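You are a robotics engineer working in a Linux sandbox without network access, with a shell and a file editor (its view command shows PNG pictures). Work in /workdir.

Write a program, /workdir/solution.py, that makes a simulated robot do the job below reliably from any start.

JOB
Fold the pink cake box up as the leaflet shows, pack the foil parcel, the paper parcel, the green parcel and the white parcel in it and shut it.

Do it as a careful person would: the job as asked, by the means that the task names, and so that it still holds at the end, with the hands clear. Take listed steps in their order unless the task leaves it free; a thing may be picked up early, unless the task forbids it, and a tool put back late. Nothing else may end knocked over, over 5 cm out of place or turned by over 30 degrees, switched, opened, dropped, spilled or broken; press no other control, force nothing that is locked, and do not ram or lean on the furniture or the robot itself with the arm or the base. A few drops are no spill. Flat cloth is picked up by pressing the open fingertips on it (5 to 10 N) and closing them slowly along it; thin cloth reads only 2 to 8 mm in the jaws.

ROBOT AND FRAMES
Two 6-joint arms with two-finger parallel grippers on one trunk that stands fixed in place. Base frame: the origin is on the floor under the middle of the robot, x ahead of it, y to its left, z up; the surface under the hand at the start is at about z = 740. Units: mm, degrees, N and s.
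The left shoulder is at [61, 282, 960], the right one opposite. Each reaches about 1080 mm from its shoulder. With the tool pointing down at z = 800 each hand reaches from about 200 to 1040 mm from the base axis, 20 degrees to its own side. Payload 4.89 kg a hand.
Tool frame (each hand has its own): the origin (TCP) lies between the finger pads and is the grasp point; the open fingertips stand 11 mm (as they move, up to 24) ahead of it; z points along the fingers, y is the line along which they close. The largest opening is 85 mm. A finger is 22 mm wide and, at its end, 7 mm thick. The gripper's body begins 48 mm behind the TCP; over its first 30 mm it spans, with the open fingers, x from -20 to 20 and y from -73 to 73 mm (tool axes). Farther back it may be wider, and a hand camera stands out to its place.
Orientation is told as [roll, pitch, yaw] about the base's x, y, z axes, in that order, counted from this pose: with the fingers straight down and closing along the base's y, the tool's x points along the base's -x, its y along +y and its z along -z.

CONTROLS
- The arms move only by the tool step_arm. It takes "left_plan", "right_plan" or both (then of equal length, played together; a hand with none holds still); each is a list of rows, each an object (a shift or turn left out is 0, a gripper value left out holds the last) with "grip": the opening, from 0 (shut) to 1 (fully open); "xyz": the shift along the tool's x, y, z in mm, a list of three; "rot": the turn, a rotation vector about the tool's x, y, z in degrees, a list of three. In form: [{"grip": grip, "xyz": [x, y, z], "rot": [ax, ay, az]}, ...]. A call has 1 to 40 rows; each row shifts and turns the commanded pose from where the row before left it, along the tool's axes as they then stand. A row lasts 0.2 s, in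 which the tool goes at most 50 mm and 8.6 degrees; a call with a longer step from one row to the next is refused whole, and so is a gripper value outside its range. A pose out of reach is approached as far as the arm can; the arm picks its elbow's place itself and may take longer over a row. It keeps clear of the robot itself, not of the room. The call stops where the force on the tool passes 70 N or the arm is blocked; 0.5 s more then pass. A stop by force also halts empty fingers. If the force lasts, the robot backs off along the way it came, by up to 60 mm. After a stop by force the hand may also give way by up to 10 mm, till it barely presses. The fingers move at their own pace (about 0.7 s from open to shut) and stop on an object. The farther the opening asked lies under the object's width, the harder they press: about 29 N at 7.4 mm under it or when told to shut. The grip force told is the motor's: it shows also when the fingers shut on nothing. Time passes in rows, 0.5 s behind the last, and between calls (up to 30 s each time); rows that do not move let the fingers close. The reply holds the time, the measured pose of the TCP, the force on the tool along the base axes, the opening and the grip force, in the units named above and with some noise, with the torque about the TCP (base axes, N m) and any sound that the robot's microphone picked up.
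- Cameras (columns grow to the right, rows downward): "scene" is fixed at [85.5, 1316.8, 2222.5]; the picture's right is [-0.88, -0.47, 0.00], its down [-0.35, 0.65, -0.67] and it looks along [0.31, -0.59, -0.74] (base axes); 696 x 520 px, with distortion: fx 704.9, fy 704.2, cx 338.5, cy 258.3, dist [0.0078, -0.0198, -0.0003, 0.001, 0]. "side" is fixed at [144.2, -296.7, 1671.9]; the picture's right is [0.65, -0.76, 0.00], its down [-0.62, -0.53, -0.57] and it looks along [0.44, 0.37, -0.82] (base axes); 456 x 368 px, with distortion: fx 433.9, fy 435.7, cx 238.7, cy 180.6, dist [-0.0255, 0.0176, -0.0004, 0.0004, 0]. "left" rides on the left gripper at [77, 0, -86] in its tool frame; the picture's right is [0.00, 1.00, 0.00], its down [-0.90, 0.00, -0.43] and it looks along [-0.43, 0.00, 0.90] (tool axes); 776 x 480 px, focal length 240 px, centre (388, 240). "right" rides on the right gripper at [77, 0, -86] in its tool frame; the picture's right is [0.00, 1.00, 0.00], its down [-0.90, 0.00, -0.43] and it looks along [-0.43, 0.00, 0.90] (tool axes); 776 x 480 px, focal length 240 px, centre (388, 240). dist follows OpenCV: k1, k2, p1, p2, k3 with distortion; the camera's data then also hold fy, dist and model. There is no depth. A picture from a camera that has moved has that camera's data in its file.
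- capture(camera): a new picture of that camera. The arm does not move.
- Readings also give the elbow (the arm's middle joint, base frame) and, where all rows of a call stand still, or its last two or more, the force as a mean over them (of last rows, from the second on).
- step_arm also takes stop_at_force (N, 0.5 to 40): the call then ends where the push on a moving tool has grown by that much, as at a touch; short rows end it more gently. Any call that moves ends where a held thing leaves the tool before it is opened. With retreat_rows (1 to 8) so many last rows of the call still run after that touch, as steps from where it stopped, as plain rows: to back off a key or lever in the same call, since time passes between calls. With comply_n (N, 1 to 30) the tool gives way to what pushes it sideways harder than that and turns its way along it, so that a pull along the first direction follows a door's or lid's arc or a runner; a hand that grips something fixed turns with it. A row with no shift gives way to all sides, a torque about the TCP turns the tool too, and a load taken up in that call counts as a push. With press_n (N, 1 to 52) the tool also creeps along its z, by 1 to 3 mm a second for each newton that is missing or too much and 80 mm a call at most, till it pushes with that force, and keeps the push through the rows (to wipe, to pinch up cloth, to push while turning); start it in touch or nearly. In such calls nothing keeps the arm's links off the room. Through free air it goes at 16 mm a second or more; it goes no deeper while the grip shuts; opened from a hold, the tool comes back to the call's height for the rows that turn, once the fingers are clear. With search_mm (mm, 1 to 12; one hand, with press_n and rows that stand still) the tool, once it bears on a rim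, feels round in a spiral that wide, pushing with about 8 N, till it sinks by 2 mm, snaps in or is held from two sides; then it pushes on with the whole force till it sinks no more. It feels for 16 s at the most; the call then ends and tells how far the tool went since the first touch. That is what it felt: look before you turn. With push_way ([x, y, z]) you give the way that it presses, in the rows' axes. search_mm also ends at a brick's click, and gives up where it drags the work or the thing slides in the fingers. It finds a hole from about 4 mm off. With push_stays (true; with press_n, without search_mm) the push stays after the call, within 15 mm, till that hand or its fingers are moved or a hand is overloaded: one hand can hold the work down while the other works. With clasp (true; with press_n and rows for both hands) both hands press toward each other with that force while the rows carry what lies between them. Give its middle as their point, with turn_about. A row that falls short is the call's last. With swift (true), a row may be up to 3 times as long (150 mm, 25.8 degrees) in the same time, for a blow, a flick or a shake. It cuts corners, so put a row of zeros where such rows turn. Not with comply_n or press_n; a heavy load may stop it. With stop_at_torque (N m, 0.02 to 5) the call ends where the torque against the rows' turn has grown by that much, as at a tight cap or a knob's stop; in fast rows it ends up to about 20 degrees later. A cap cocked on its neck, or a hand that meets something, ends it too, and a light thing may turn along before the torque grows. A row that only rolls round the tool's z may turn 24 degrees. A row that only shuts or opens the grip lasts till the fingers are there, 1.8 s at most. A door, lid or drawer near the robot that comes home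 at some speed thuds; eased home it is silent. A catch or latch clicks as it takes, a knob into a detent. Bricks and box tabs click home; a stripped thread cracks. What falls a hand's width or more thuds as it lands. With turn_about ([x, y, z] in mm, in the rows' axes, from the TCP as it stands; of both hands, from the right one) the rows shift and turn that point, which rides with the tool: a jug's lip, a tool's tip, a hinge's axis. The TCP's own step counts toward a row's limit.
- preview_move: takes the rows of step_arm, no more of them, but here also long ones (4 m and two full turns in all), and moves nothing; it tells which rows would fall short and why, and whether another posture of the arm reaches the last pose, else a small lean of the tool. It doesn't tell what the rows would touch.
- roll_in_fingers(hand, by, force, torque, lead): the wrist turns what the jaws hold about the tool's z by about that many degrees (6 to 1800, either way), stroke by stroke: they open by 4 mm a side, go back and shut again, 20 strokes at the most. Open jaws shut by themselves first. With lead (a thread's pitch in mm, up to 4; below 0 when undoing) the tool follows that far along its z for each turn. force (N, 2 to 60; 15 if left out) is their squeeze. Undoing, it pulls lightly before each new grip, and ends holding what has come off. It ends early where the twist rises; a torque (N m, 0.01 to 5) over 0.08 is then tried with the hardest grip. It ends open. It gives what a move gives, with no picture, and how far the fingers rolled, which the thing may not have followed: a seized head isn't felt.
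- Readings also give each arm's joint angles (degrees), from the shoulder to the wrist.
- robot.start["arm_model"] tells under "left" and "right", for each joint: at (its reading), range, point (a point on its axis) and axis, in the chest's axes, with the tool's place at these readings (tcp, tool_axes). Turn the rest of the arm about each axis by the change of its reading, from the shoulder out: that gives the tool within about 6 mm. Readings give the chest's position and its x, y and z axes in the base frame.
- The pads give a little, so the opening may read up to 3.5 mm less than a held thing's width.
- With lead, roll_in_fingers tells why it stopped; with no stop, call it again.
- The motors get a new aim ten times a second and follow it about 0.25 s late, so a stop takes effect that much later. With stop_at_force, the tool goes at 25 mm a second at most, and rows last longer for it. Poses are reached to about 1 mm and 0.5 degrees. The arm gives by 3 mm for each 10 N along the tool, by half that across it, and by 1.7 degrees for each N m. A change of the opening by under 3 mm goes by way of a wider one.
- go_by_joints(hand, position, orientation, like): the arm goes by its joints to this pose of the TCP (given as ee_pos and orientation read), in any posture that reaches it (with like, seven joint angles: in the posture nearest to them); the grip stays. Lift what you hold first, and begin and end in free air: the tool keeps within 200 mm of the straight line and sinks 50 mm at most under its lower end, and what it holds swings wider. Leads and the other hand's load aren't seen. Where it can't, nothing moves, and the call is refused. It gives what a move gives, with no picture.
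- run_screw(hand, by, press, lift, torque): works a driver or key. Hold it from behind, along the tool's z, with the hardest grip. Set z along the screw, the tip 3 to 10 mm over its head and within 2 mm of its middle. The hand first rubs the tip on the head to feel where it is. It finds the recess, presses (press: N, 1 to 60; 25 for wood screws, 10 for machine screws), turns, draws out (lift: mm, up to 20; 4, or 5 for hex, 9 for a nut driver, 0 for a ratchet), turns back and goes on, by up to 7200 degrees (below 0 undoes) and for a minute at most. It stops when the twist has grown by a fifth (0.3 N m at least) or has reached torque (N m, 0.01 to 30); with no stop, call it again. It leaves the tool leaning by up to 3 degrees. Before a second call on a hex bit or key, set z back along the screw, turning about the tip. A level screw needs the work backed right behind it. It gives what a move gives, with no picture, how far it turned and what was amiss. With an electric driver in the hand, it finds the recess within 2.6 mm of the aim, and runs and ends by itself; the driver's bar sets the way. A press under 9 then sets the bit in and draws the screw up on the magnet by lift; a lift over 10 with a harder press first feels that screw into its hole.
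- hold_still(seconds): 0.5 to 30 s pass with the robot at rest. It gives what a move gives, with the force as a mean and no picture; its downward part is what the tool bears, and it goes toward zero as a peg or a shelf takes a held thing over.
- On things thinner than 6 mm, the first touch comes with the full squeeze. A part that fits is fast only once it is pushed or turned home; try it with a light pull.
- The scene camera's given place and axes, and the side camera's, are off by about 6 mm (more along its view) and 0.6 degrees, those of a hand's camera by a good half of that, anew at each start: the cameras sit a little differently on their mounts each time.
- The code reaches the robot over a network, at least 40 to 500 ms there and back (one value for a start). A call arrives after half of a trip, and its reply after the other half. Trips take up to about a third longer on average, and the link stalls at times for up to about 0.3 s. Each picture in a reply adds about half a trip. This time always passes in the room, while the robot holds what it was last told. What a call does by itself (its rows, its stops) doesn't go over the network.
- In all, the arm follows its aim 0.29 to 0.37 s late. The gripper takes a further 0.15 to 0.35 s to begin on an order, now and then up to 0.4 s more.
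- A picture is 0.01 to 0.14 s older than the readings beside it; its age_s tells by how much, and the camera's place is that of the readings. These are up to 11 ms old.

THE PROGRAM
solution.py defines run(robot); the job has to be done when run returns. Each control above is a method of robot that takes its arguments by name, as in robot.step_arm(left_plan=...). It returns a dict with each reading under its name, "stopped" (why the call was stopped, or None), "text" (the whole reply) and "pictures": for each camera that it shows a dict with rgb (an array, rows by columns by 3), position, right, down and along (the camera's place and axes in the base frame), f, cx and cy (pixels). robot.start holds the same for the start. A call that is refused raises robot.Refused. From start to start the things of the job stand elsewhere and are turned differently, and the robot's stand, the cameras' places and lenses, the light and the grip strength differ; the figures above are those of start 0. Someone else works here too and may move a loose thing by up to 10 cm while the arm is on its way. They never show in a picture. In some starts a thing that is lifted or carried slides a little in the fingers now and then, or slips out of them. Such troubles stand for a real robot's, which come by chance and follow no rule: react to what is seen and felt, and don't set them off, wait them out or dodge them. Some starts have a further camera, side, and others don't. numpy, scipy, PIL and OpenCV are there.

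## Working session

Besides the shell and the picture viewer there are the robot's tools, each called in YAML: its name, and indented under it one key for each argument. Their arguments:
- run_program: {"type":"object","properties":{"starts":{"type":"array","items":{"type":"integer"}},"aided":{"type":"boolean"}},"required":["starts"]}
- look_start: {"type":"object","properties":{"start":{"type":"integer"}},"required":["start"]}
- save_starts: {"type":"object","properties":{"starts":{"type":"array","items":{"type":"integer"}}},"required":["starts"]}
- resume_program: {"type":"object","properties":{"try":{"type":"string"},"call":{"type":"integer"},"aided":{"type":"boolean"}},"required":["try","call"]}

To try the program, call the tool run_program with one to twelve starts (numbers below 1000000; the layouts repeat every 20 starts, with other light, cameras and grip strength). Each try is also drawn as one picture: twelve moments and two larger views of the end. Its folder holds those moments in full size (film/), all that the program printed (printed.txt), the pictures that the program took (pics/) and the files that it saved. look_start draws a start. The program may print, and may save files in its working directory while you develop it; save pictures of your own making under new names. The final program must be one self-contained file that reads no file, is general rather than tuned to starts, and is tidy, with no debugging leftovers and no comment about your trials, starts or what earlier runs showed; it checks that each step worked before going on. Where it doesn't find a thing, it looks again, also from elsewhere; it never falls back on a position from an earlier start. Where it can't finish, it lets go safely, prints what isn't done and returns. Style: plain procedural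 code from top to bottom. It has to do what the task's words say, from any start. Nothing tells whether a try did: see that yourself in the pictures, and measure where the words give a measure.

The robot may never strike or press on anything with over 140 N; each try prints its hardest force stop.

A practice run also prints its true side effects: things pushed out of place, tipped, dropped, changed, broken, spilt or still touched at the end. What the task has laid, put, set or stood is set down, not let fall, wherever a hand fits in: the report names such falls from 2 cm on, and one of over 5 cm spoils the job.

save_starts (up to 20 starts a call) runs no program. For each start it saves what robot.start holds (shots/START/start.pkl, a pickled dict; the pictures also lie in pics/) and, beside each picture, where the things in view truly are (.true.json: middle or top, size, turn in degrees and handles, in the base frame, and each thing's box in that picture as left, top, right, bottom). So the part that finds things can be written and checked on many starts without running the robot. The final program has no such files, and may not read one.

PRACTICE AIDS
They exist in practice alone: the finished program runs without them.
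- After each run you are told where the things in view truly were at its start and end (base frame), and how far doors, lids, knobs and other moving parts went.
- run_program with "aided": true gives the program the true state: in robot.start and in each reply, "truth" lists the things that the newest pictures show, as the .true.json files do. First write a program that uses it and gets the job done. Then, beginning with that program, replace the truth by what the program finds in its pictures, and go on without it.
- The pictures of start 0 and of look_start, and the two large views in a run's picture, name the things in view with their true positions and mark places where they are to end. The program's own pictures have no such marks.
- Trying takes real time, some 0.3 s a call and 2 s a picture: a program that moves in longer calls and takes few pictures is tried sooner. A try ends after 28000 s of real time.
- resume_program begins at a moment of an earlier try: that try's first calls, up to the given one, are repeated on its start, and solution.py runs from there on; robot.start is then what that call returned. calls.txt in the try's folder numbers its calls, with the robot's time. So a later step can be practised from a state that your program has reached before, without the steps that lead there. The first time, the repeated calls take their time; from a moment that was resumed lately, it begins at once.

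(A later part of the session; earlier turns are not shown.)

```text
truly, at the end (base frame, mm): pink cake box middle [472.0, 154.0, 741.0], turned -79.0 degrees; foil parcel middle [460.0, 226.0, 752.0], turned 11.0 degrees; pink cake box inside top [476.0, 155.0, 742.0], turned -79.0 degrees; paper parcel middle [490.0, 88.0, 752.0], turned 11.0 degrees; green parcel middle [472.0, 78.0, 780.0], turned 26.0 degrees; white parcel middle [598.0, -19.0, 754.0], turned -9.0 degrees; pink cake box right lid wing middle [577.0, 73.0, 874.0], turned to 86.9 degrees (shut 90.0, open 0.0); pink cake box right wall top middle [491.0, 52.0, 805.0], turned to 95.3 degrees (shut 90.0, open 0.0); serving tray middle [591.0, -112.0, 745.0], turned -7.0 degrees; pink cake box right front ear middle [453.0, 45.0, 774.0], turned to 89.6 degrees (shut 90.0, open 0.0); pink cake box right outer wall middle [492.0, 50.0, 773.0], turned to 89.6 degrees (shut 90.0, open 0.0); pink cake box right inner wall middle [491.0, 55.0, 773.0], turned to 84.0 degrees (shut 90.0, open 0.0); red tea towel middle [408.0, -402.0, 758.0], its own corners [[400.0, -503.0, 741.0], [349.0, -390.0, 743.0], [368.0, -303.0, 745.0], [514.0, -394.0, 741.0]], 21% lying open; pink cake box right back ear middle [529.0, 59.0, 773.0], turned to 89.6 degrees (shut 90.0, open 0.0); pink cake box tuck flap middle [604.0, 179.0, 938.0], turned to 54.8 degrees (shut 90.0, open 0.0); cake box leaflet middle [784.0, 690.0, 873.0], turned -87.0 degrees
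truly, parts that move: pink cake box back wall turns from 90 (shut) to 0 (open) degrees: -0 at the start, -0.1 to 158.3 on the way, 86.7 at the end; pink cake box lid turns from 90 (shut) to 0 (open) degrees: 0 at the start, -57.2 to 1.1 on the way, -31.7 at the end; pink cake box right back ear turns from 90 (shut) to 0 (open) degrees: 0 at the start, -61 to 136.2 on the way, 89.6 at the end; pink cake box left back ear turns from 90 (shut) to 0 (open) degrees: 0 at the start, -33.8 to 139.2 on the way, 89.6 at the end; pink cake box right outer wall turns from 90 (shut) to 0 (open) degrees: 0 at the start, -0.8 to 90.9 on the way, 89.6 at the end; pink cake box left outer wall turns from 90 (shut) to 0 (open) degrees: 0 at the start, -0.1 to 90.6 on the way, 89.6 at the end; pink cake box front wall turns from 90 (shut) to 0 (open) degrees: 0 at the start, 0 to 148.6 on the way, 85.4 at the end; pink cake box right lid wing turns from 90 (shut) to 0 (open) degrees: 0 at the start, 0 to 146.6 on the way, 86.9 at the end
While trying to pack the green parcel: the green parcel was not found
While trying to pack the green parcel: the green parcel was not found
While trying to pack the green parcel: the green parcel was not found
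While trying to pack the green parcel: the green parcel was not found
While trying to pack the green parcel: the green parcel was not found
While trying to pack the green parcel: the green parcel was not found
Not done, nor what follows it: pack the green parcel

start 112: the program ran to its end; ended at 1740 s after 534 calls; force stops 0; side effects: none; picture: runs/063_start112/film.png
truly, at the start (base frame, mm): pink cake box middle [512.0, 260.0, 741.0], turned -121.0 degrees; foil parcel middle [760.0, -189.0, 754.0], turned 54.0 degrees; pink cake box inside top [515.0, 258.0, 742.0], turned -121.0 degrees; paper parcel middle [708.0, -154.0, 754.0], turned 53.0 degrees; green parcel middle [657.0, -120.0, 754.0], turned 52.0 degrees; white parcel middle [606.0, -85.0, 754.0], turned 51.0 degrees; serving tray middle [683.0, -137.0, 745.0], turned 53.0 degrees; pink cake box back wall middle [596.0, 210.0, 741.0], turned to -0.0 degrees (shut 90.0, open 0.0); pink cake box left back ear middle [662.0, 326.0, 741.0], turned to 0.0 degrees (shut 90.0, open 0.0); pink cake box left outer wall middle [582.0, 379.0, 741.0], turned to 0.0 degrees (shut 90.0, open 0.0); pink cake box lid middle [679.0, 161.0, 741.0], turned to 0.0 degrees (shut 90.0, open 0.0); pink cake box left lid wing middle [743.0, 265.0, 741.0], turned to 0.0 degrees (shut 90.0, open 0.0); pink cake box right lid wing middle [619.0, 55.0, 741.0], turned to 0.0 degrees (shut 90.0, open 0.0); pink cake box left wall top middle [599.0, 409.0, 741.0], turned to 0.0 degrees (shut 90.0, open 0.0); pink cake box left inner wall middle [617.0, 438.0, 741.0], turned to 0.0 degrees (shut 90.0, open 0.0); pink cake box front wall middle [428.0, 310.0, 741.0], turned to 0.0 degrees (shut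 90.0, open 0.0)
truly, at the end (base frame, mm): pink cake box middle [465.0, 226.0, 741.0], turned -79.0 degrees; foil parcel middle [464.0, 261.0, 752.0], turned 12.0 degrees; pink cake box inside top [469.0, 227.0, 742.0], turned -79.0 degrees; paper parcel middle [479.0, 193.0, 752.0], turned 11.0 degrees; green parcel middle [657.0, -120.0, 754.0], turned 52.0 degrees; white parcel middle [606.0, -85.0, 754.0], turned 51.0 degrees; pink cake box left lid wing middle [538.0, 341.0, 873.0], turned to 86.7 degrees (shut 90.0, open 0.0); pink cake box right lid wing middle [574.0, 146.0, 873.0], turned to 86.3 degrees (shut 90.0, open 0.0); pink cake box right wall top middle [484.0, 124.0, 805.0], turned to 82.9 degrees (shut 90.0, open 0.0); serving tray middle [683.0, -137.0, 745.0], turned 53.0 degrees; red tea towel middle [458.0, -452.0, 758.0], its own corners [[450.0, -553.0, 741.0], [399.0, -439.0, 743.0], [418.0, -353.0, 745.0], [564.0, -444.0, 741.0]], 21% lying open; pink cake box right front ear middle [446.0, 117.0, 774.0], turned to 89.5 degrees (shut 90.0, open 0.0); pink cake box left wall top middle [446.0, 328.0, 805.0], turned to 82.3 degrees (shut 90.0, open 0.0); pink cake box right outer wall middle [485.0, 122.0, 773.0], turned to 89.6 degrees (shut 90.0, open 0.0)
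truly, parts that move: pink cake box back wall turns from 90 (shut) to 0 (open) degrees: -0 at the start, -0.1 to 156.1 on the way, 84.5 at the end; pink cake box left back ear turns from 90 (shut) to 0 (open) degrees: 0 at the start, -28.7 to 138.5 on the way, 89.5 at the end; pink cake box left outer wall turns from 90 (shut) to 0 (open) degrees: 0 at the start, -0.1 to 90.4 on the way, 89.6 at the end; pink cake box lid turns from 90 (shut) to 0 (open) degrees: 0 at the start, -54.4 to 1 on the way, -31 at the end; pink cake box left lid wing turns from 90 (shut) to 0 (open) degrees: 0 at the start, 0 to 145.9 on the way, 86.7 at the end; pink cake box right lid wing turns from 90 (shut) to 0 (open) degrees: 0 at the start, 0 to 145.5 on the way, 86.3 at the end; pink cake box left wall top turns from 90 (shut) to 0 (open) degrees: 0 at the start, -0.6 to 90.2 on the way, 82.3 at the end; pink cake box left inner wall turns from 90 (shut) to 0 (open) degrees: 0 at the start, 0 to 130.2 on the way, 97 at the end
While trying to pack the paper parcel: the paper parcel was not found
While trying to pack the paper parcel: the paper parcel was not found
While trying to pack the paper parcel: the paper parcel was not found
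While trying to pack the paper parcel: the paper parcel was not found
While trying to pack the paper parcel: the paper parcel was not found
Not done, nor what follows it: pack the paper parcel

start 174: the program ran to its end; ended at 2624 s after 827 calls; force stops 0; side effects: cb paper was dropped, not set down; paper parcel was let fall 9 cm into its place; picture: runs/063_start174/film.png
truly, at the start (base frame, mm): pink cake box middle [470.0, 261.0, 741.0], turned -108.0 degrees; foil parcel middle [626.0, -141.0, 754.0], turned 112.0 degrees; pink cake box inside top [474.0, 260.0, 742.0], turned -108.0 degrees; paper parcel middle [570.0, -166.0, 754.0], turned 111.0 degrees; green parcel middle [513.0, -191.0, 754.0], turned 110.0 degrees; white parcel middle [456.0, -216.0, 754.0], turned 109.0 degrees; pink cake box back wall middle [563.0, 231.0, 741.0], turned to -0.0 degrees (shut 90.0, open 0.0); pink cake box left back ear middle [603.0, 358.0, 741.0], turned to 0.0 degrees (shut 90.0, open 0.0); pink cake box left lid wing middle [695.0, 316.0, 741.0], turned to 0.0 degrees (shut 90.0, open 0.0); pink cake box lid middle [655.0, 201.0, 741.0], turned to 0.0 degrees (shut 90.0, open 0.0); serving tray middle [541.0, -178.0, 745.0], turned 111.0 degrees; pink cake box left outer wall middle [513.0, 392.0, 741.0], turned to 0.0 degrees (shut 90.0, open 0.0); pink cake box left wall top middle [524.0, 425.0, 741.0], turned to 0.0 degrees (shut 90.0, open 0.0); pink cake box left inner wall middle [534.0, 457.0, 741.0], turned to 0.0 degrees (shut 90.0, open 0.0); pink cake box tuck flap middle [744.0, 171.0, 741.0], turned to -0.0 degrees (shut 90.0, open 0.0); pink cake box right back ear middle [520.0, 105.0, 741.0], turned to 0.0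 degrees (shut 90.0, open 0.0)
truly, at the end (base frame, mm): pink cake box middle [413.0, 148.0, 741.0], turned -80.0 degrees; foil parcel middle [405.0, 220.0, 752.0], turned 11.0 degrees; pink cake box inside top [417.0, 149.0, 742.0], turned -80.0 degrees; paper parcel middle [433.0, 77.0, 752.0], turned 10.0 degrees; green parcel middle [413.0, 186.0, 752.0], turned 11.0 degrees; white parcel middle [427.0, 133.0, 752.0], turned 11.0 degrees; pink cake box right wall top middle [431.0, 46.0, 805.0], turned to 86.5 degrees (shut 90.0, open 0.0); serving tray middle [541.0, -178.0, 745.0], turned 111.0 degrees; cake box leaflet middle [723.0, 651.0, 873.0], turned -78.0 degrees; pink cake box right outer wall middle [431.0, 44.0, 773.0], turned to 89.6 degrees (shut 90.0, open 0.0); pink cake box right lid wing middle [428.0, 51.0, 778.0], turned to 89.1 degrees (shut 90.0, open 0.0); pink cake box right front ear middle [395.0, 39.0, 772.0], turned to 89.6 degrees (shut 90.0, open 0.0); pink cake box right inner wall middle [431.0, 49.0, 774.0], turned to 92.8 degrees (shut 90.0, open 0.0); pink cake box right back ear middle [466.0, 52.0, 771.0], turned to 89.6 degrees (shut 90.0, open 0.0); pink cake box lid middle [412.0, 148.0, 803.0], turned to 90.6 degrees (shut 90.0, open 0.0); red tea towel middle [358.0, -452.0, 758.0], its own corners [[350.0, -553.0, 741.0], [299.0, -440.0, 743.0], [318.0, -353.0, 745.0], [464.0, -444.0, 741.0]], 21% lying open
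truly, parts that move: pink cake box back wall turns from 90 (shut) to 0 (open) degrees: -0 at the start, -0.1 to 156.8 on the way, 91.2 at the end; pink cake box left back ear turns from 90 (shut) to 0 (open) degrees: 0 at the start, -30.3 to 138.9 on the way, 89.6 at the end; pink cake box left lid wing turns from 90 (shut) to 0 (open) degrees: 0 at the start, 0 to 147.8 on the way, 89.1 at the end; pink cake box lid turns from 90 (shut) to 0 (open) degrees: 0 at the start, -55.8 to 90.6 on the way, 90.6 at the end; pink cake box left outer wall turns from 90 (shut) to 0 (open) degrees: 0 at the start, -0.1 to 90.4 on the way, 89.6 at the end; pink cake box left wall top turns from 90 (shut) to 0 (open) degrees: 0 at the start, -0.5 to 92.3 on the way, 85.5 at the end; pink cake box left inner wall turns from 90 (shut) to 0 (open) degrees: 0 at the start, 0 to 130.9 on the way, 93.8 at the end; pink cake box tuck flap turns from 90 (shut) to 0 (open) degrees: -0 at the start, -11.9 to 116.3 on the way, 89 at the end
While trying to pack the paper parcel: the fingers did not get round the parcel
While trying to pack the paper parcel: the fingers did not get round the parcel
While trying to pack the green parcel: the right hand was stopped: stopped in row 4 (right hand): the held thing left the tool; the commanded pose is now the measured one
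Not done, nor what follows it: shut the lid

start 178: the program ran to its end; ended at 2535 s after 865 calls; force stops 0; side effects: cb paper was dropped, not set down; paper parcel was let fall 8 cm into its place; picture: runs/063_start178/film.png
truly, at the start (base frame, mm): pink cake box middle [545.0, 197.0, 741.0], turned 0.0 degrees; foil parcel middle [434.0, -179.0, 754.0], turned -87.0 degrees; pink cake box inside top [545.0, 201.0, 742.0], turned 0.0 degrees; paper parcel middle [496.0, -174.0, 754.0], turned -88.0 degrees; green parcel middle [558.0, -169.0, 754.0], turned -89.0 degrees; white parcel middle [620.0, -164.0, 754.0], turned -90.0 degrees; serving tray middle [527.0, -172.0, 745.0], turned -88.0 degrees; pink cake box right back ear middle [679.0, 292.0, 741.0], turned to 0.0 degrees (shut 90.0, open 0.0); pink cake box right outer wall middle [683.0, 196.0, 741.0], turned to 0.0 degrees (shut 90.0, open 0.0); pink cake box right wall top middle [718.0, 196.0, 741.0], turned to 0.0 degrees (shut 90.0, open 0.0); pink cake box right inner wall middle [751.0, 196.0, 741.0], turned to 0.0 degrees (shut 90.0, open 0.0); pink cake box right lid wing middle [668.0, 393.0, 741.0], turned to 0.0 degrees (shut 90.0, open 0.0); pink cake box back wall middle [546.0, 295.0, 741.0], turned to -0.0 degrees (shut 90.0, open 0.0); pink cake box lid middle [546.0, 391.0, 741.0], turned to 0.0 degrees (shut 90.0, open 0.0); blue dish cloth middle [640.0, -498.0, 759.0], its own corners [[735.0, -559.0, 743.0], [688.0, -467.0, 742.0], [603.0, -407.0, 741.0], [598.0, -608.0, 742.0]], 26% lying open; pink cake box right front ear middle [678.0, 99.0, 741.0], turned to -0.0 degrees (shut 90.0, open 0.0)
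truly, at the end (base frame, mm): pink cake box middle [465.0, 159.0, 741.0], turned -80.0 degrees; foil parcel middle [462.0, 193.0, 752.0], turned -171.0 degrees; pink cake box inside top [468.0, 160.0, 742.0], turned -80.0 degrees; paper parcel middle [463.0, 99.0, 752.0], turned -170.0 degrees; green parcel middle [558.0, -169.0, 754.0], turned -89.0 degrees; white parcel middle [620.0, -164.0, 754.0], turned -90.0 degrees; pink cake box right lid wing middle [568.0, 78.0, 874.0], turned to 87.6 degrees (shut 90.0, open 0.0); serving tray middle [527.0, -172.0, 745.0], turned -88.0 degrees; pink cake box right wall top middle [483.0, 57.0, 805.0], turned to 90.1 degrees (shut 90.0, open 0.0); pink cake box right front ear middle [444.0, 50.0, 774.0], turned to 89.5 degrees (shut 90.0, open 0.0); pink cake box right outer wall middle [483.0, 55.0, 773.0], turned to 89.6 degrees (shut 90.0, open 0.0); pink cake box right inner wall middle [482.0, 60.0, 773.0], turned to 89.2 degrees (shut 90.0, open 0.0); pink cake box right back ear middle [521.0, 64.0, 773.0], turned to 89.6 degrees (shut 90.0, open 0.0); cake box leaflet middle [760.0, 593.0, 873.0], turned -77.0 degrees; pink cake box tuck flap middle [594.0, 183.0, 939.0], turned to 55.3 degrees (shut 90.0, open 0.0)
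truly, parts that move: pink cake box right back ear turns from 90 (shut) to 0 (open) degrees: 0 at the start, -47.9 to 140.1 on the way, 89.6 at the end; pink cake box right outer wall turns from 90 (shut) to 0 (open) degrees: 0 at the start, -0.4 to 90.4 on the way, 89.6 at the end; pink cake box right wall top turns from 90 (shut) to 0 (open) degrees: 0 at the start, -0.5 to 91.8 on the way, 90.1 at the end; pink cake box right inner wall turns from 90 (shut) to 0 (open) degrees: 0 at the start, 0 to 125.4 on the way, 89.2 at the end; pink cake box right lid wing turns from 90 (shut) to 0 (open) degrees: 0 at the start, 0 to 147.6 on the way, 87.6 at the end; pink cake box back wall turns from 90 (shut) to 0 (open) degrees: -0 at the start, -0.1 to 154.8 on the way, 86.3 at the end; pink cake box lid turns from 90 (shut) to 0 (open) degrees: 0 at the start, -54.8 to 1 on the way, -30.3 at the end; pink cake box right front ear turns from 90 (shut) to 0 (open) degrees: -0 at the start, -18 to 140.3 on the way, 89.5 at the end
While trying to pack the foil parcel: the fingers did not get round the parcel
While trying to pack the foil parcel: the fingers did not get round the parcel
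While trying to pack the foil parcel: the fingers did not get round the parcel
While trying to pack the paper parcel: the fingers did not get round the parcel
While trying to pack the paper parcel: the fingers did not get round the parcel
While trying to pack the paper parcel: the fingers did not get round the parcel
While trying to pack the paper parcel: the fingers did not get round the parcel
While trying to pack the paper parcel: the fingers did not get round the parcel
Not done, nor what follows it: pack the paper parcel
```

```bash
cd /workdir; for r in runs/063_*; do echo "== $r"; grep -E "CASE|STOWED|PRINT Not" $r/log.txt | cut -c1-170 | uniq | tr '\n' '|' | sed 's/doneTrue at//g;s/CASE //g'; echo; done
```

```text
== runs/063_start100
foil open-181  [ -22. -186.   18.] yaw8 tilt10|STOWED foil|paper open-79  [-15. -45.  12.] yaw-2 tilt180|STOWED paper|green open-156  [ -14. -154.   10.] yaw-0 tilt0|STOWED green|white open-192  [ -10. -179.   10.] yaw0 tilt0|STOWED white|
== runs/063_start101
foil open-166  [ -12. -171.   10.] yaw2 tilt0|STOWED foil|paper open-132  [ -10. -125.   10.] yaw1 tilt0|STOWED paper|green open-124  [ -10. -126.   10.] yaw-0 tilt0|STOWED green|white open-107  [ -13. -133.   10.] yaw1 tilt180|STOWED white|
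== runs/063_start102
foil open-176  [ -11. -170.   10.] yaw6 tilt0|STOWED foil|paper open-191  [ -13. -193.   10.] yaw2 tilt0|STOWED paper|green open-193  [ -13. -190.   10.] yaw5 tilt0|STOWED green|white open-196  [ -13. -184.   10.] yaw2 tilt0|STOWED white|
== runs/063_start103
foil open-182  [ -17. -184.   10.] yaw-0 tilt0|STOWED foil|paper open-141  [ -10. -140.   10.] yaw-0 tilt0|STOWED paper|green open-105  [ -11. -101.   76.] yaw-1 tilt5|PRINT Not done, nor what follows it: pack the green parcel|
== runs/063_start104
foil open-128  [ -11. -124.   10.] yaw0 tilt0|STOWED foil|paper open-191 doneFalse at [  58. -335.   14.] yaw27 tilt0|paper open-191  [ -12. -203.   10.] yaw2 tilt0|STOWED paper|green open-130  [ -12. -124.   10.] yaw-1 tilt0|STOWED green|white open-102  [ -12. -130.   10.] yaw-4 tilt180|STOWED white|
== runs/063_start105
foil open-155  [ -14. -167.   10.] yaw-2 tilt0|STOWED foil|paper open-188  [ -10. -183.   10.] yaw-3 tilt0|STOWED paper|green open-106  [ -14. -132.   10.] yaw0 tilt180|STOWED green|white open-196  [ -13. -196.   10.] yaw-0 tilt0|STOWED white|
== runs/063_start106
foil open-195  [ -14. -191.   10.] yaw3 tilt0|STOWED foil|paper open-111  [ -14. -136.   18.] yaw1 tilt90|STOWED paper|green open-80  [-10. -63.  48.] yaw-2 tilt0|PRINT Not done, nor what follows it: pack the green parcel|
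== runs/063_start107
foil open-131  [ -11. -125.   10.] yaw-1 tilt0|STOWED foil|paper open-100 doneFalse at [  39. -264.   14.] yaw-11 tilt0|paper open-100  [ -11. -128.   18.] yaw1 tilt90|STOWED paper|green open-133  [ -12. -123.   10.] yaw-0 tilt0|STOWED green|white open-170  [ -15. -177.   21.] yaw1 tilt0|STOWED white|
== runs/063_start110
foil open-185  [ -20. -175.   17.] yaw5 tilt7|STOWED foil|paper open-127  [ -12. -137.   10.] yaw0 tilt0|STOWED paper|green open-103  [-15. -73.  40.] yaw16 tilt90|PRINT Not done, nor what follows it: pack the green parcel|
== runs/063_start112
foil open-73  [ -14. -151.   10.] yaw-0 tilt180|STOWED foil|paper open-107 doneFalse at [ 181. -355.   14.] yaw42 tilt0|paper open-107  [ -13. -135.   10.] yaw1 tilt180|PRINT Not done, nor what follows it: pack the paper parcel|
== runs/063_start174
foil open-159  [ -14. -159.   10.] yaw-2 tilt0|STOWED foil|paper open-68  [-11. -69.  12.] yaw1 tilt0|STOWED paper|green open-196  [ -11. -190.   10.] yaw1 tilt0|STOWED green|white open-186  [ -11. -183.   10.] yaw6 tilt0|STOWED white|PRINT Not done, nor what follows it: shut the lid|
== runs/063_start178
foil open-66  [-15. -69.  12.] yaw-7 tilt0|STOWED foil|paper open-65  [-12. -63.  12.] yaw1 tilt0|PRINT Not done, nor what follows it: pack the paper parcel|
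```

```bash
cd /workdir; grep -A48 "CASE paper" runs/063_start100/log.txt | cut -c1-190 | head -52; echo ======; grep -A75 "CASE foil" runs/063_start178/log.txt | cut -c1-190
```

```text
CASE paper open-79 doneTrue at [-15. -45.  12.] yaw-2 tilt180
#22 call 382 t1682 s1272 pack the paper parcel 1mm0.2 2mm0.0
  act
384    parcels foil:[0.4 1.3]-0 c0.94 paper:[ 0.5 -0. ]-0 c0.64
385 r[-15 -45 119] F[0 0 1] 
386    parcels paper:[-0.3  0.1]2 c0.57 unknown:at[446.1 181.5  11.5] c0.55
387 r[-15 -46  48] F[0 0 0] w51.3 
388 r[-14 -44  12] F[0 0 0] w51.3 
389 r[-14 -45  10] F[0 0 0] w36.8 
391 r[-15 -45  47] F[ 0 -1  0] w36.8 p[-15 -44  50]-0
392 r[  4 -35  40] F[ 0  0 -1] w36.8 p[  4 -35  42]-0
393 r[  4 -34  10] F[-1  0  0] w36.8 TOUCH p[  4 -35  14]-0
394 r[  5 -34  11] F[0 0 0] w40.3 
395 r[  3 -34 119] F[-1  0 -1] w40.3 
396 r[  4 -36 198] F[-1  1  0] w40.3 
401 == look [471.3 153.2  11.4] err[ 0.2 -3.   0.5] LID=-31/-31 RWT=90/83 RIW=90/96 RW=94/87 share0.96 cpu1.3 
403    parcels foil:[2.2 0.8]-1 c0.94 paper:[0.6 0.1]-0 c0.57
STOWED paper
#23 call 403 t1730 s1326 make room in the box 1mm0.2 2mm0.2
  act
404 r[ 4  1 35] F[0 0 0] 
405 r[4 0 5] F[0 0 0] 
406 r[3 1 6] F[0 0 1] w77.1 f[-1 71 12]2 p[  4 -69  12]-1
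407 r[  2   2 138] F[0 0 0] w68.4 
413 == look [470.9 153.2  11.4] err[-0.2 -3.   0.4] LID=-30/-31 RWT=90/83 RIW=90/96 RW=94/87 share0.95 cpu1.2 
415    parcels foil:[2.3 1.1]-0 c0.95 paper:[0.3 1.1]-0 c0.62
#24 call 415 t1760 s1362 drop the green parcel 1mm0.2 2mm0.3
  act
417    parcels white:[ 0.3 -0.7]-0 c1.00 green:[ 0.7 -1. ]-0 c0.99
418 r[  -2 -371  123] F[0 0 0] 
419    parcels white:[0.1 0.7]0 c1.00 green:[ 0.8 -0.1]-0 c0.99
420 r[   0 -371   49] F[ 0 -1  0] w51.1 
421 r[   0 -371   10] F[0 0 0] w51.1 
422 r[   0 -370    8] F[-1  1  0] w34.1 
TAKEN green
424 r[  -1 -371   45] F[0 0 0] w34.1 g[  -2 -370   51]-30
425 r[ -12 -218   95] F[0 1 0] w34.1 g[ -13 -218  101]-0
426 r[-13 -67  96] F[-1  0  1] w47.1 g[ -14 -155   10]-0
427 r[-13 -67 177] F[-1  0  0] w47.1 
432 == look [471.6 153.2  11.4] err[ 0.5 -3.   0.5] LID=-31/-31 RWT=90/83 RIW=90/96 RW=94/87 share0.95 cpu1.1 
434    parcels foil:[2.1 1.1]-0 c0.95 paper:[0.2 1.1]-0 c0.60
CASE green open-156 doneTrue at [ -14. -154.   10.] yaw-0 tilt0
#25 call 434 t1803 s1406 pack the green parcel 1mm0.2 1mm0.3
  act
436    parcels white:[ 0.4 -0.1]0 c1.00 green:[ 1.8 -4.4]0 c0.73
437 r[ -14 -158  122] F[0 0 0] 
438    parcels green:[ 1.4 -0.7]1 c0.78
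440 l[-16 104  46] F[-1  0 -1] w41.9 
441 l[-15 104  43] F[-1  1  0] w6.8 g35 LIW=94
======
CASE foil open-66 doneTrue at [-15. -69.  12.] yaw-7 tilt0
#20 call 340 t1475 s1175 pack the foil parcel 1mm0.1 1mm0.1
  act
342    parcels foil:[ 1.2 -0.1]1 c0.98
343 r[-12 -64 120] F[0 0 0] 
344    parcels foil:[-0.4 -0.2]0 c0.98
345 r[-15 -67  51] F[-1 -1  6] w52.0 box[467 154 741  11]
346 r[-15 -66  50] F[-1  0  0] w51.0 TOUCH 
347 r[-16 -66  50] F[0 0 0] w15.6 
348 r[-16 -65  54] F[0 1 0] w51.1 
349 r[-16 -65 121] F[0 0 0] w51.1 
351    parcels foil:[ 0.  -0.5]1 c0.98
352 r[-14 -65 121] F[0 0 0] 
353    parcels foil:[-1.4 -0. ]0 c0.98
354    parcels foil:[-1.4 -0.1]0 c0.98
356    parcels foil:[ 0.4 -0.3]1 c0.98
357 r[-14 -64 122] F[0 0 0] 
358    parcels foil:[-1.5 -0.3]-0 c0.98
359 r[-17 -67  50] F[-1  0  8] w52.1 RWT=88
360 r[-17 -67  51] F[-1  0  2] w51.7 TOUCH 
361 r[-17 -67  50] F[0 0 0] w16.0 
362 r[-17 -66  53] F[ 0 -1  1] w50.9 
363 r[-18 -66 123] F[0 0 1] w50.9 
365    parcels foil:[ 0.2 -0.6]1 c0.98
366 r[-14 -65 121] F[0 0 0] 
367    parcels foil:[-1.1 -0.2]-0 c0.98
368    parcels foil:[-1.2 -0.2]-0 c0.98
370    parcels foil:[ 0.8 -0.5]1 c0.98
371 r[-15 -64 120] F[ 0 -1  1] 
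372    parcels foil:[-1.1 -0.1]0 c0.98
373 r[-16 -67  51] F[-1  1  5] w51.6 
374 r[-16 -67  50] F[0 1 0] w50.5 TOUCH 
375 r[-15 -66  51] F[0 0 0] w16.1 
376 r[-15 -65  55] F[0 0 0] w50.8 
377 r[-15 -65 121] F[0 0 0] w50.8 
379    parcels foil:[ 0.4 -0.5]0 c0.98
380 r[-13 -65 120] F[0 1 0] 
381    parcels foil:[-1.1 -0.2]0 c0.98
382    parcels foil:[-0.7 -0.2]0 c0.98
384    parcels foil:[ 0.1 -0.4]0 c0.98
385 r[-15 -63 121] F[0 0 0] 
386    parcels foil:[-1.2 -0.1]0 c0.98
387 r[-15 -66  49] F[-1  1  3] w51.2 
388 r[-15 -66  49] F[ 0 -1  0] w50.6 TOUCH 
389 r[-15 -66  48] F[0 0 0] w15.9 
390 r[-15 -65  52] F[0 0 0] w50.6 
391 r[-16 -65 120] F[ 1 -1  0] w50.6 
PRINT While trying to pack the foil parcel: the fingers did not get round the parcel
392 r[-16 -41 199] F[-1  0  0] w50.6 
397 == look [467.4 151.2  11.1] err[ 0.2 -2.6  0.4] LID=-30/-31 share0.96 cpu1.1 
399    parcels foil:[ 0.4 -0.3]-0 c0.91
  act
401    parcels foil:[0.5 0.5]0 c0.98
402 r[-14 -64 122] F[1 0 0] 
403    parcels foil:[-1.1  0.3]0 c0.98
404 r[-16 -65  51] F[-3  0  7] w52.3 
405 r[-15 -65  50] F[0 1 4] w51.0 TOUCH RIW=90 RWT=90
406 r[-16 -67  51] F[0 0 0] w16.2 
407 r[-16 -65  55] F[0 0 0] w50.9 
408 r[-16 -64 121] F[-1  0  0] w50.9 
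410    parcels foil:[ 0.  -0.1]1 c0.98
411 r[-13 -64 120] F[0 0 0] 
412    parcels foil:[-1.   0.1]0 c0.98
413    parcels foil:[-1.3  0. ]0 c0.98
415    parcels foil:[ 0.6 -0.1]0 c0.98
416 r[-13 -63 122] F[ 0  1 -1] 
417    parcels foil:[-1.5 -0. ]0 c0.98
418 r[-15 -66  51] F[-1 -1  7] w51.7 
419 r[-15 -66  50] F[0 1 2] w51.0 TOUCH f[-14 -71  12]-7
420 r[-15 -67  50] F[0 0 0] w15.6 box[467 152 741  11]
421 r[-15 -66  54] F[ 0 -1 -1] w51.7 
422 r[-15 -66 122] F[-1  0 -1] w51.7 
424    parcels foil:[ 0.9 -0.2]1 c0.98
425 r[-15 -64 120] F[1 0 0] 
426    parcels foil:[-1.2  0.1]0 c0.98
427    parcels foil:[-1.3  0.2]1 c0.98
```

```bash
cd /workdir; grep -A50 "CASE paper open-107 doneTrue" runs/063_start112/log.txt | cut -c1-190 | tail -32; echo ======; grep -A200 "shut the lid" runs/063_start174/log.txt | cut -c1-200 | head -70
```

```text
437 r[  1 -34  38] F[ 0  0 -1] w35.7 p[  4 -34  40]0
438 r[  3 -35  11] F[0 0 0] w35.7 TOUCH p[  6 -34  12]0
439 r[  3 -35  11] F[0 0 0] w39.3 
440 r[  4 -35 119] F[0 0 1] w39.3 
441 r[  3 -34 199] F[-1  1  0] w39.3 
446 == look [466.1 225.6  10.9] err[ 1.  -0.6 -0. ] LID=-31/-31 LWT=90/82 RWT=90/83 RIW=90/96 share0.93 cpu1.0 
448    parcels foil:[1.3 0.8]-1 c0.87
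  act
450    parcels white:[-0.2  0.8]-0 c1.00 green:[0.4 0.7]0 c0.99 unknown:at[ 632.3 -395.5   76.7] c0.64 EDGE unknown:at[ 459.4 -380.2  100.9] c0.51
452    parcels white:[0.4 1.8]-0 c1.00 green:[2.  2.7]0 c0.99 unknown:at[ 467.4 -358.1   14.4] c0.51
454    parcels foil:[1.  1.3]-1 c0.83
456    parcels white:[0.6 0.7]1 c1.00 green:[3.3 2.6]-0 c0.97 unknown:at[ 453.  -408.5  107.6] c0.65 unknown:at[ 629.5 -407.6  100.5] c0.61
458    parcels white:[0.2 0.9]0 c1.00 green:[0.4 1.2]0 c1.00
PRINT While trying to pack the paper parcel: the paper parcel was not found
463 == look [466.3 226.   10.7] err[ 1.2 -0.2 -0.2] LID=-31/-31 LWT=90/82 RWT=90/83 RIW=90/96 share0.95 cpu1.0 
465    parcels foil:[0.8 0.7]-1 c0.86
  act
467    parcels white:[-0.1  1. ]0 c1.00 green:[0.4 0.7]-0 c0.99 unknown:at[ 632.5 -400.1   75. ] c0.65 EDGE
469    parcels white:[0.3 1.4]-1 c1.00 green:[2.1 2.4]0 c0.99
471    parcels foil:[0.9 1.5]-2 c0.83
473    parcels white:[0.9 0.9]1 c1.00 green:[2.8 2.4]-0 c0.97 unknown:at[ 452.7 -408.7  107.3] c0.66 unknown:at[ 630.2 -407.5   99.6] c0.63
475    parcels white:[0.2 1.1]0 c1.00 green:[0.5 1.3]0 c1.00
PRINT While trying to pack the paper parcel: the paper parcel was not found
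480 == look [466.  225.9  10.8] err[ 0.9 -0.3 -0.1] LID=-31/-31 LWT=90/82 RWT=90/83 RIW=90/96 share0.95 cpu1.1 
482    parcels foil:[0.6 0.6]-1 c0.85
  act
484    parcels white:[-0.   0.9]0 c1.00 green:[0.4 0.5]-0 c0.99
486    parcels white:[0.2 1.9]-1 c1.00 green:[2.  2.7]0 c0.99
488    parcels foil:[1.2 1.2]-2 c0.83
490    parcels white:[0.3 0.7]0 c1.00 green:[2.7 2.5]0 c0.97 unknown:at[ 452.7 -408.8  106.4] c0.64 unknown:at[ 627.2 -398.4   90. ] c0.58
492    parcels white:[-0.   1.3]0 c1.00 green:[0.4 1.6]0 c1.00
PRINT While trying to pack the paper parcel: the paper parcel was not found
======
#29 call 709 t2324 s2130 shut the lid 1mm0.1 2mm0.2
  act
710 r[ -30 -103   56] F[0 0 0] w42.0 
711 r[ -28 -102   54] F[ 0 -1  1] w6.8 g27 
712 l[176  -1 153] F[0 0 1] 
713 l[ 24   0 127] F[1 0 0] LID=43
714 l[ 21   0 125] F[ 1 -1  0] 
715 l[-12  -1 158] F[1 0 0] w80.7 LID=38
716 l[-22   0 134] F[0 0 1] w68.1 FLAP=80
717 r[ -29 -102   55] F[0 0 1] w27.6 
718 r[ -64 -102   84] F[0 0 0] w27.6 
719 r[ -59 -230  114] F[ 0  0 -1] w27.6 BW=91
720 r[ 109 -170   71] F[0 0 0] 
721 r[101 -21  47] F[-1  0  0] 
722 r[76 -2 39] F[0 1 1] 
723 l[-28  -1 119] F[ 0 -1  1] w64.4 FLAP=92 LID=48 box[465 161 741  11]
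724 l[-31   0 107] F[-1  0  1] w59.7 FLAP=104 f[-2 73 12]1 g[ 1 38 12]1 LID=55 box[463 161 741  11]
725 l[-29   0 100] F[-1  0  1] w50.3 FLAP=112 f[ 3 74 12]1 g[ 6 39 12]1 LID=59 box[467 162 741  11]
726 l[-29  -1  91] F[0 1 2] w46.0 FLAP=116 LID=66 p[  8 -72  12]-1 w[ 12 -16  12]0 box[470 162 741  11]
727 l[-35   0  80] F[-1  0  2] w50.2 FLAP=108 LID=72
728 l[-37   0  75] F[-3  0  2] w54.5 FLAP=99 FW=88 LID=76
729 l[-41   0  74] F[1 0 0] w60.3 LID=80
730 l[-46   0  73] F[0 0 1] w68.9 FLAP=94 LID=84
731 l[-50   0  74] F[0 0 1] w79.0 
732 l[-48   0  56] F[3 0 6] w82.0 FLAP=89 f[-8 74 12]1 g[-5 39 12]1 LID=91 p[ -5 -72  12]-1 w[ -1 -16  12]0 box[457 160 741  11]
734 l[-49  -1  78] F[1 0 0] w78.6 
735 r[ 110 -173   71] F[ 0 -1  1] 
736 l[-42   0 159] F[-1 -1  0] w78.6 
737 r[ 129 -217  133] F[ 0 -1 -1] 
742 == look [457.9 156.7  10.9] err[ 1.8 -3.3  0.2] LID=81/91 LWT=90/86 share0.99 cpu2.0 
  act
743 l[-43   0 113] F[1 1 0] w78.4 
744 r[ 111 -170   71] F[0 0 0] 
745 r[ 99 -21  46] F[0 0 0] 
746 r[76 -2 38] F[0 0 0] 
747 l[-41   0  73] F[0 0 0] w78.4 
748 l[-40  -1  57] F[1 1 4] w81.8 f[-4 75 12]1 g[-1 40 12]1 p[ -3 -70  12]-1 w[  1 -15  12]0 box[449 158 741  10]
750 l[-40   0  80] F[ 0  0 -1] w78.4 
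751 r[ 110 -170   71] F[1 0 0] 
752 l[-32   1 159] F[0 0 0] w78.4 
753 r[ 127 -216  133] F[0 0 0] 
758 == look [450.6 154.5  10.5] err[ 1.6 -3.5  0.1] LID=83/91 FLAP=84/89 LWT=90/86 share0.99 cpu2.0 
  act
759 l[-40  -1 113] F[-1  0  0] w78.3 
760 r[ 111 -169   69] F[1 0 0] 
761 r[ 98 -19  45] F[-1  0  0] 
762 r[76  0 38] F[0 0 0] 
763 l[-41  -1  74] F[-1  0  0] w78.3 
764 l[-40  -1  57] F[ 0 -2  5] w80.5 f[-5 76 12]1 g[-3 41 12]1 p[ -3 -70  12]-1 w[  1 -14  12]0 box[441 156 741  11]
766 l[-39  -1  64] F[4 1 8] w81.8 SLIP 
767 l[-43   0  78] F[0 0 0] w78.4 
768 r[ 109 -170   69] F[1 1 0] 
769 l[-34  -1 158] F[0 0 0] w78.4 
770 r[ 128 -215  134] F[0 0 1] 
775 == look [441.5 152.7  10.7] err[ 1.1 -3.  -0.1] LID=84/91 FLAP=84/89 LWT=90/86 share0.99 cpu3.0 
  act
776 l[-40  -1 113] F[ 0 -1  0] w78.0 
777 r[ 107 -170   71] F[ 0  0 -1] 
778 r[100 -21  45] F[0 0 0] 
779 r[76  0 38] F[0 0 0] 
780 l[-40   1  73] F[ 0 -1  1] w78.4 
781 l[-39   0  58] F[-1 -1  6] w80.3 f[-4 74 12]0 g[-2 39 12]0 p[ -3 -70  12]-1 w[  2 -15  12]0 box[432 153 741  10]
783 l[-38   0  65] F[2 0 7] w81.5 SLIP box[430 152 741  10]
784 l[-42   0  79] F[0 0 0] w78.2 
785 r[ 109 -169   70] F[0 0 0] 
786 l[-35   0 158] F[0 1 0] w78.2 
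787 r[ 128 -215  134] F[ 0  0 -1] 
792 == look [431.5 148.9  10.5] err[ 1.5 -3.1  0.1] LID=83/91 LWT=90/86 share0.99 cpu2.6 
  act
793 l[-43   1 113] F[1 1 0] w78.5 
```

```bash
cd /workdir; ls runs/063_start100; cat runs/063_start100/printed.txt | tail -5; grep -il "side effects\|let fall" -r runs --include=*.txt --include=*.json | head; ls; ls runs | cut -c1-3 | uniq -c | tail -22
```

```text
calls.txt
film
film.png
log.txt
looks.pkl
pics
printed.txt
solution.py
states.pkl
The box is folded, packed and shut.
B
L
__pycache__
dev
mk
pics
runs
shots
solution.py
src
start0
      6 039
      2 040
      8 041
      2 042
     10 043
     12 044
     12 045
      6 049
     12 050
      4 051
      4 052
     12 053
     12 054
      6 055
     12 056
      1 057
      1 058
      6 059
     12 060
     12 061
     12 062
     12 063
```

View /workdir/runs/062_start106/film.png

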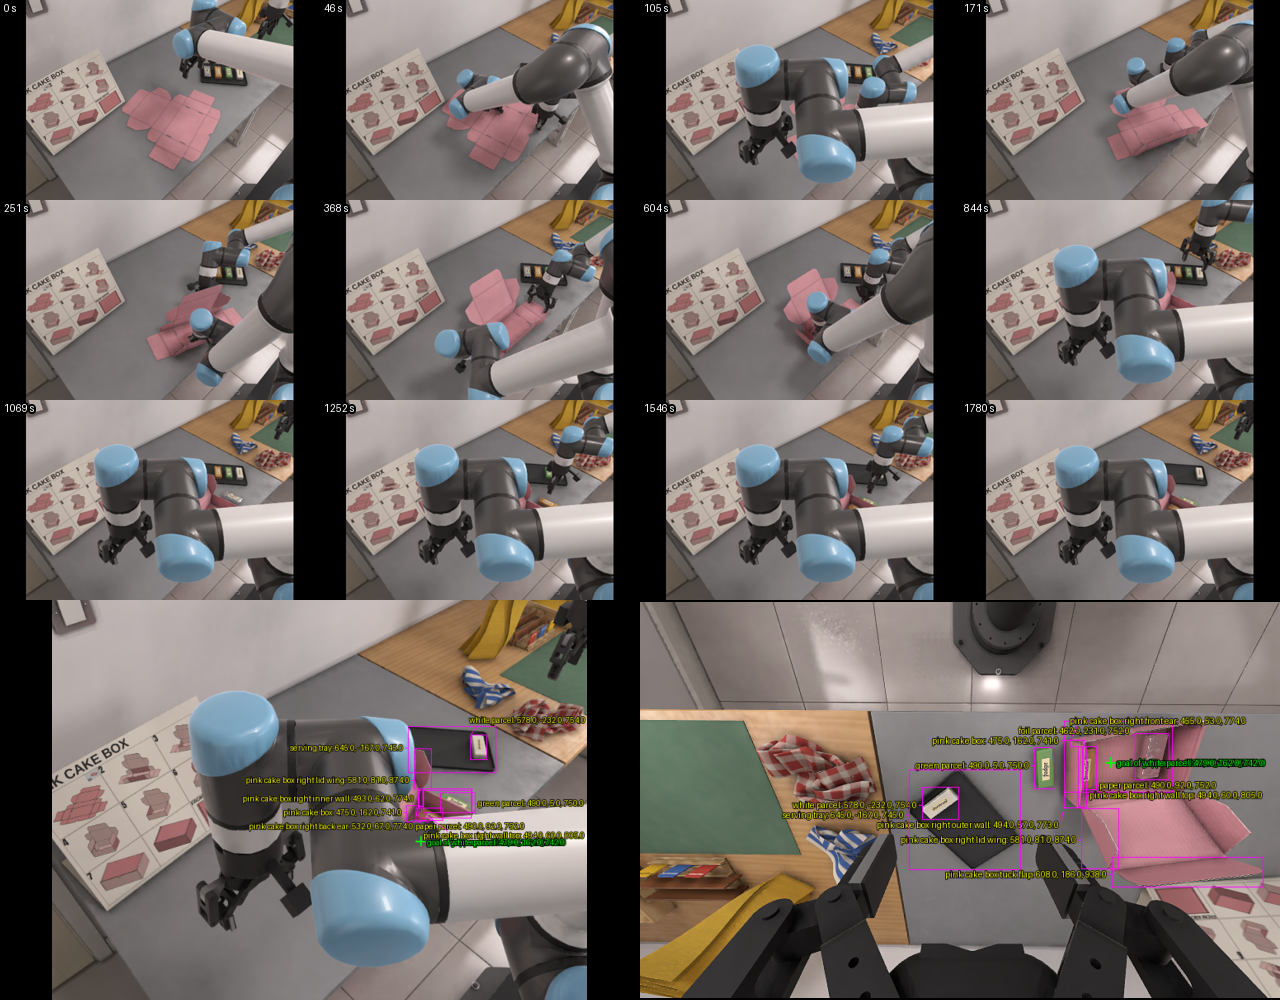

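```bash
cd /workdir; for r in runs/044_* runs/045_* runs/049_* runs/050_* runs/051_* runs/052_* runs/055_* runs/059_*; do [ -f $r/log.txt ] && { n=$(grep -c -E "thud|CASE" $r/log.txt); [ $n -gt 0 ] && { echo "== $r"; grep -E "thud|CASE|left the tool" $r/log.txt | cut -c1-150 | head -6; }; }; done 2>/dev/null | head -90
```

```text
== runs/051_start61
CASE 22 8 8 dropped f[  3 -62  14]1/0 p[12 20 14]4/0 g[-3 62 14]-1/0 w[ -5 123  14]-2/0 tray [656.0, -125.0, 745.0]
== runs/051_start66
CASE 18 0 0 dropped f[  4 -61  14]1/0 p[ 0 18 14]1/0 g[-3 63 14]-1/0 w[ -6 125  14]-2/0 tray [645.0, -167.0, 745.0]
== runs/051_start67
CASE 22 8 8 dropped f[-3 62 14]1/0 p[  2 -15  14]-1/0 g[  2 -62  14]-0/0 w[   6 -124   14]-2/0 tray [555.0, -123.0, 745.0]
== runs/051_start71
CASE 22 8 8 dropped f[  4 -62  14]1/0 p[11 24 14]5/0 g[-2 63 14]-1/0 w[ -4 124  14]-2/0 tray [552.0, -156.0, 745.0]
== runs/052_start61
CASE 22 8 8 dropped f[  3 -62  14]1/0 p[13 18 14]1/0 g[-2 62 14]-1/0 w[ -5 123  14]-2/0 tray [656.0, -125.0, 745.0]
CASE 62 5 0 dropped f[  6 -63  14]1/0 p[ 1 62 34]-0/0 g[-36  60  14]-0/0 w[ -4 123  14]-2/0 tray [656.0, -123.0, 745.0]
== runs/052_start66
CASE 22 8 8 dropped f[  4 -60  14]1/0 p[ 7 21 14]6/0 g[-3 63 14]-1/0 w[ -6 125  14]-2/0 tray [645.0, -167.0, 745.0]
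CASE 62 5 0 dropped f[  6 -61  14]1/0 p[ 2 62 34]-0/0 g[-6 62 14]-1/0 w[ -4 125  14]-2/0 tray [644.0, -165.0, 745.0]
== runs/052_start67
CASE 22 8 8 dropped f[-3 62 14]1/0 p[  5 -17  14]2/0 g[  3 -62  14]-0/0 w[   6 -124   14]-2/0 tray [555.0, -123.0, 745.0]
CASE 62 5 0 dropped f[-2 62 14]1/0 p[ 11 -63  34]1/0 g[ 10 -62  14]-0/0 w[   7 -124   14]-2/0 tray [556.0, -123.0, 745.0]
== runs/052_start71
CASE 18 -10 -10 dropped f[  5 -62  14]1/0 p[-10  18  14]-10/0 g[-2 62 14]-1/0 w[ -5 124  14]-2/0 tray [552.0, -156.0, 745.0]
CASE 45 5 35 dropped f[  3 -63  14]1/0 p[ 4 46 34]34/0 g[-3 61 14]-1/0 w[ -6 124  14]-2/0 tray [554.0, -157.0, 745.0]
== runs/055_start23
CASE 90 0 0 dropped f[  2 -61  14]1/0 p[-3 91 29]-1/32 g[-3 62 14]-1/0 w[ -7 126  14]-1/0 tray [658.0, -112.0, 745.0]
CASE 28 0 20 dropped f[  2 -61  14]1/0 p[ 4 17 23]10/34 g[-2 62 14]-1/0 w[-39 139  14]-0/0 tray [658.0, -112.0, 745.0]
CASE 55 -25 -15 dropped f[  5 -61  14]2/0 p[-29  55  34]-14/0 g[-4 61 14]-1/0 w[-38 139  14]-0/0 tray [656.0, -112.0, 745.0]
== runs/055_start24
CASE 90 0 0 dropped f[-3 61 14]1/0 p[  3 -90  34]-1/0 g[  3 -62  14]-1/0 w[   6 -124   14]-2/0 tray [605.0, -184.0, 745.0]
CASE 28 0 20 dropped f[-3 61 14]1/0 p[ -8 -14  14]1/0 g[  4 -63  14]-0/0 w[   6 -124   14]-2/0 tray [605.0, -184.0, 745.0]
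CASE 55 -25 -15 dropped f[-5 62 14]2/0 p[ 0  2 14]2/0 g[  2 -63  14]-0/0 w[   4 -124   14]-1/0 tray [604.0, -185.0, 745.0]
== runs/055_start25
CASE 90 0 0 dropped f[  4 -62  14]1/0 p[-2 88 34]-2/0 g[-2 61 14]-1/0 w[ -6 122  14]-2/0 tray [660.0, -195.0, 745.0]
CASE 28 0 20 dropped f[  3 -63  14]2/0 p[ 7  0 14]11/0 g[27 58 14]-2/0 w[ 29 123  14]-3/0 tray [660.0, -196.0, 745.0]
CASE 55 -25 -15 dropped f[  3 -63  14]2/0 p[-27  54  34]-15/0 g[-3 60 14]-2/0 w[ 29 123  14]-3/0 tray [660.0, -196.0, 745.0]
== runs/055_start61
CASE 90 0 0 dropped f[  3 -62  14]1/0 p[-7 89 34]-1/0 g[-3 62 14]-1/0 w[ -5 123  14]-2/0 tray [656.0, -125.0, 745.0]
== runs/055_start66
CASE 45 5 35 dropped f[  4 -61  14]2/0 p[ 3 37 31]33/26 g[-4 63 14]-0/0 w[ -7 125  14]-1/0 tray [645.0, -167.0, 745.0]
== runs/055_start71
CASE 90 0 0 dropped f[  5 -62  14]1/0 p[-4 90 34]0/0 g[-2 62 14]-1/0 w[ -5 124  14]-2/0 tray [552.0, -156.0, 745.0]
CASE 28 0 20 dropped f[  5 -62  14]1/0 p[ 7 17 14]5/0 g[-2 62 14]-1/0 w[ -5 124  14]-2/0 tray [552.0, -156.0, 745.0]
CASE 55 -25 -15 dropped f[  6 -62  14]1/0 p[-26  53  34]-16/0 g[ 0 60 14]-1/0 w[ -4 123  14]-2/0 tray [551.0, -156.0, 745.0]
== runs/059_start25
CASE 45 5 35 dropped f[  4 -62  14]1/0 p[ 3 45 34]35/0 g[-2 61 14]-1/0 w[ -6 122  14]-2/0 tray [660.0, -195.0, 745.0]
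CASE 28 0 20 dropped f[  4 -62  14]1/0 p[ 9 14 14]-4/0 g[-4 61 14]-1/0 w[ -6 122  14]-2/0 tray [660.0, -195.0, 745.0]
CASE 38 0 15 dropped f[  6 -62  14]1/0 p[ 6 24 23]3/37 g[-2 62 14]-1/0 w[ -5 123  14]-2/0 tray [661.0, -193.0, 745.0]
== runs/059_start61
CASE 45 5 35 dropped f[  3 -62  14]1/0 p[ 2 35 31]32/25 g[-3 62 14]-1/0 w[ -5 124  14]-2/0 tray [656.0, -125.0, 745.0]
== runs/059_start66
CASE 45 5 35 dropped f[  4 -60  14]1/0 p[14 22 14]4/0 g[-3 63 14]-1/0 w[ -6 125  14]-2/0 tray [645.0, -167.0, 745.0]
CASE 42 0 0 dropped f[  5 -60  14]1/0 p[-1 19 22]1/90 g[-3 62 14]-0/0 w[ -4 125  14]-2/0 tray [644.0, -166.0, 745.0]
CASE 33 0 0 dropped f[  4 -61  14]1/0 p[-1 33 22]-0/90 g[-5 62 14]-0/0 w[ -5 125  14]-2/0 tray [644.0, -166.0, 745.0]
== runs/059_start67
CASE 45 5 35 dropped f[-4 62 14]1/0 p[ -7 -20  14]2/0 g[  2 -62  14]-1/0 w[   6 -124   14]-2/0 tray [555.0, -123.0, 745.0]
CASE 42 0 0 dropped f[33 63 14]2/0 p[  3 -21  22]-0/90 g[  2 -63  14]-0/0 w[   4 -124   14]-1/0 tray [553.0, -123.0, 745.0]
CASE 33 0 0 dropped f[33 63 14]2/0 p[  2 -32  22]2/90 g[  1 -62  14]-1/0 w[   5 -124   14]-1/0 tray [554.0, -123.0, 745.0]
== runs/059_start70
CASE 45 5 35 dropped f[-3 62 14]1/0 p[  5 -33  30]28/26 g[  3 -62  14]-1/0 w[   6 -123   14]-2/0 tray [591.0, -111.0, 745.0]
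CASE 36 15 0 dropped f[-3 62 14]1/0 p[ 15 -14  22]-1/90 g[  4 -62  14]0/0 w[   6 -124   14]-2/0 tray [591.0, -111.0, 745.0]
CASE 40 -20 10 dropped f[ 0 63 14]1/0 p[ 0 -7 22]3/90 g[  4 -62  14]-1/0 w[   8 -124   14]-2/0 tray [589.0, -111.0, 745.0]
== runs/059_start71
CASE 45 5 35 dropped f[  4 -62  14]1/0 p[17 22 14]3/0 g[-2 62 14]-1/0 w[ -5 124  14]-2/0 tray [552.0, -156.0, 745.0]
CASE 28 0 20 dropped f[  5 -62  14]1/0 p[ 9 13 14]-4/0 g[-1 61 14]-2/0 w[ -4 125  14]-2/0 tray [551.0, -156.0, 745.0]
CASE 38 0 15 dropped f[  6 -62  14]1/0 p[ 5 24 23]3/38 g[-2 61 14]-1/0 w[ -4 124  14]-2/0 tray [551.0, -156.0, 745.0]
```

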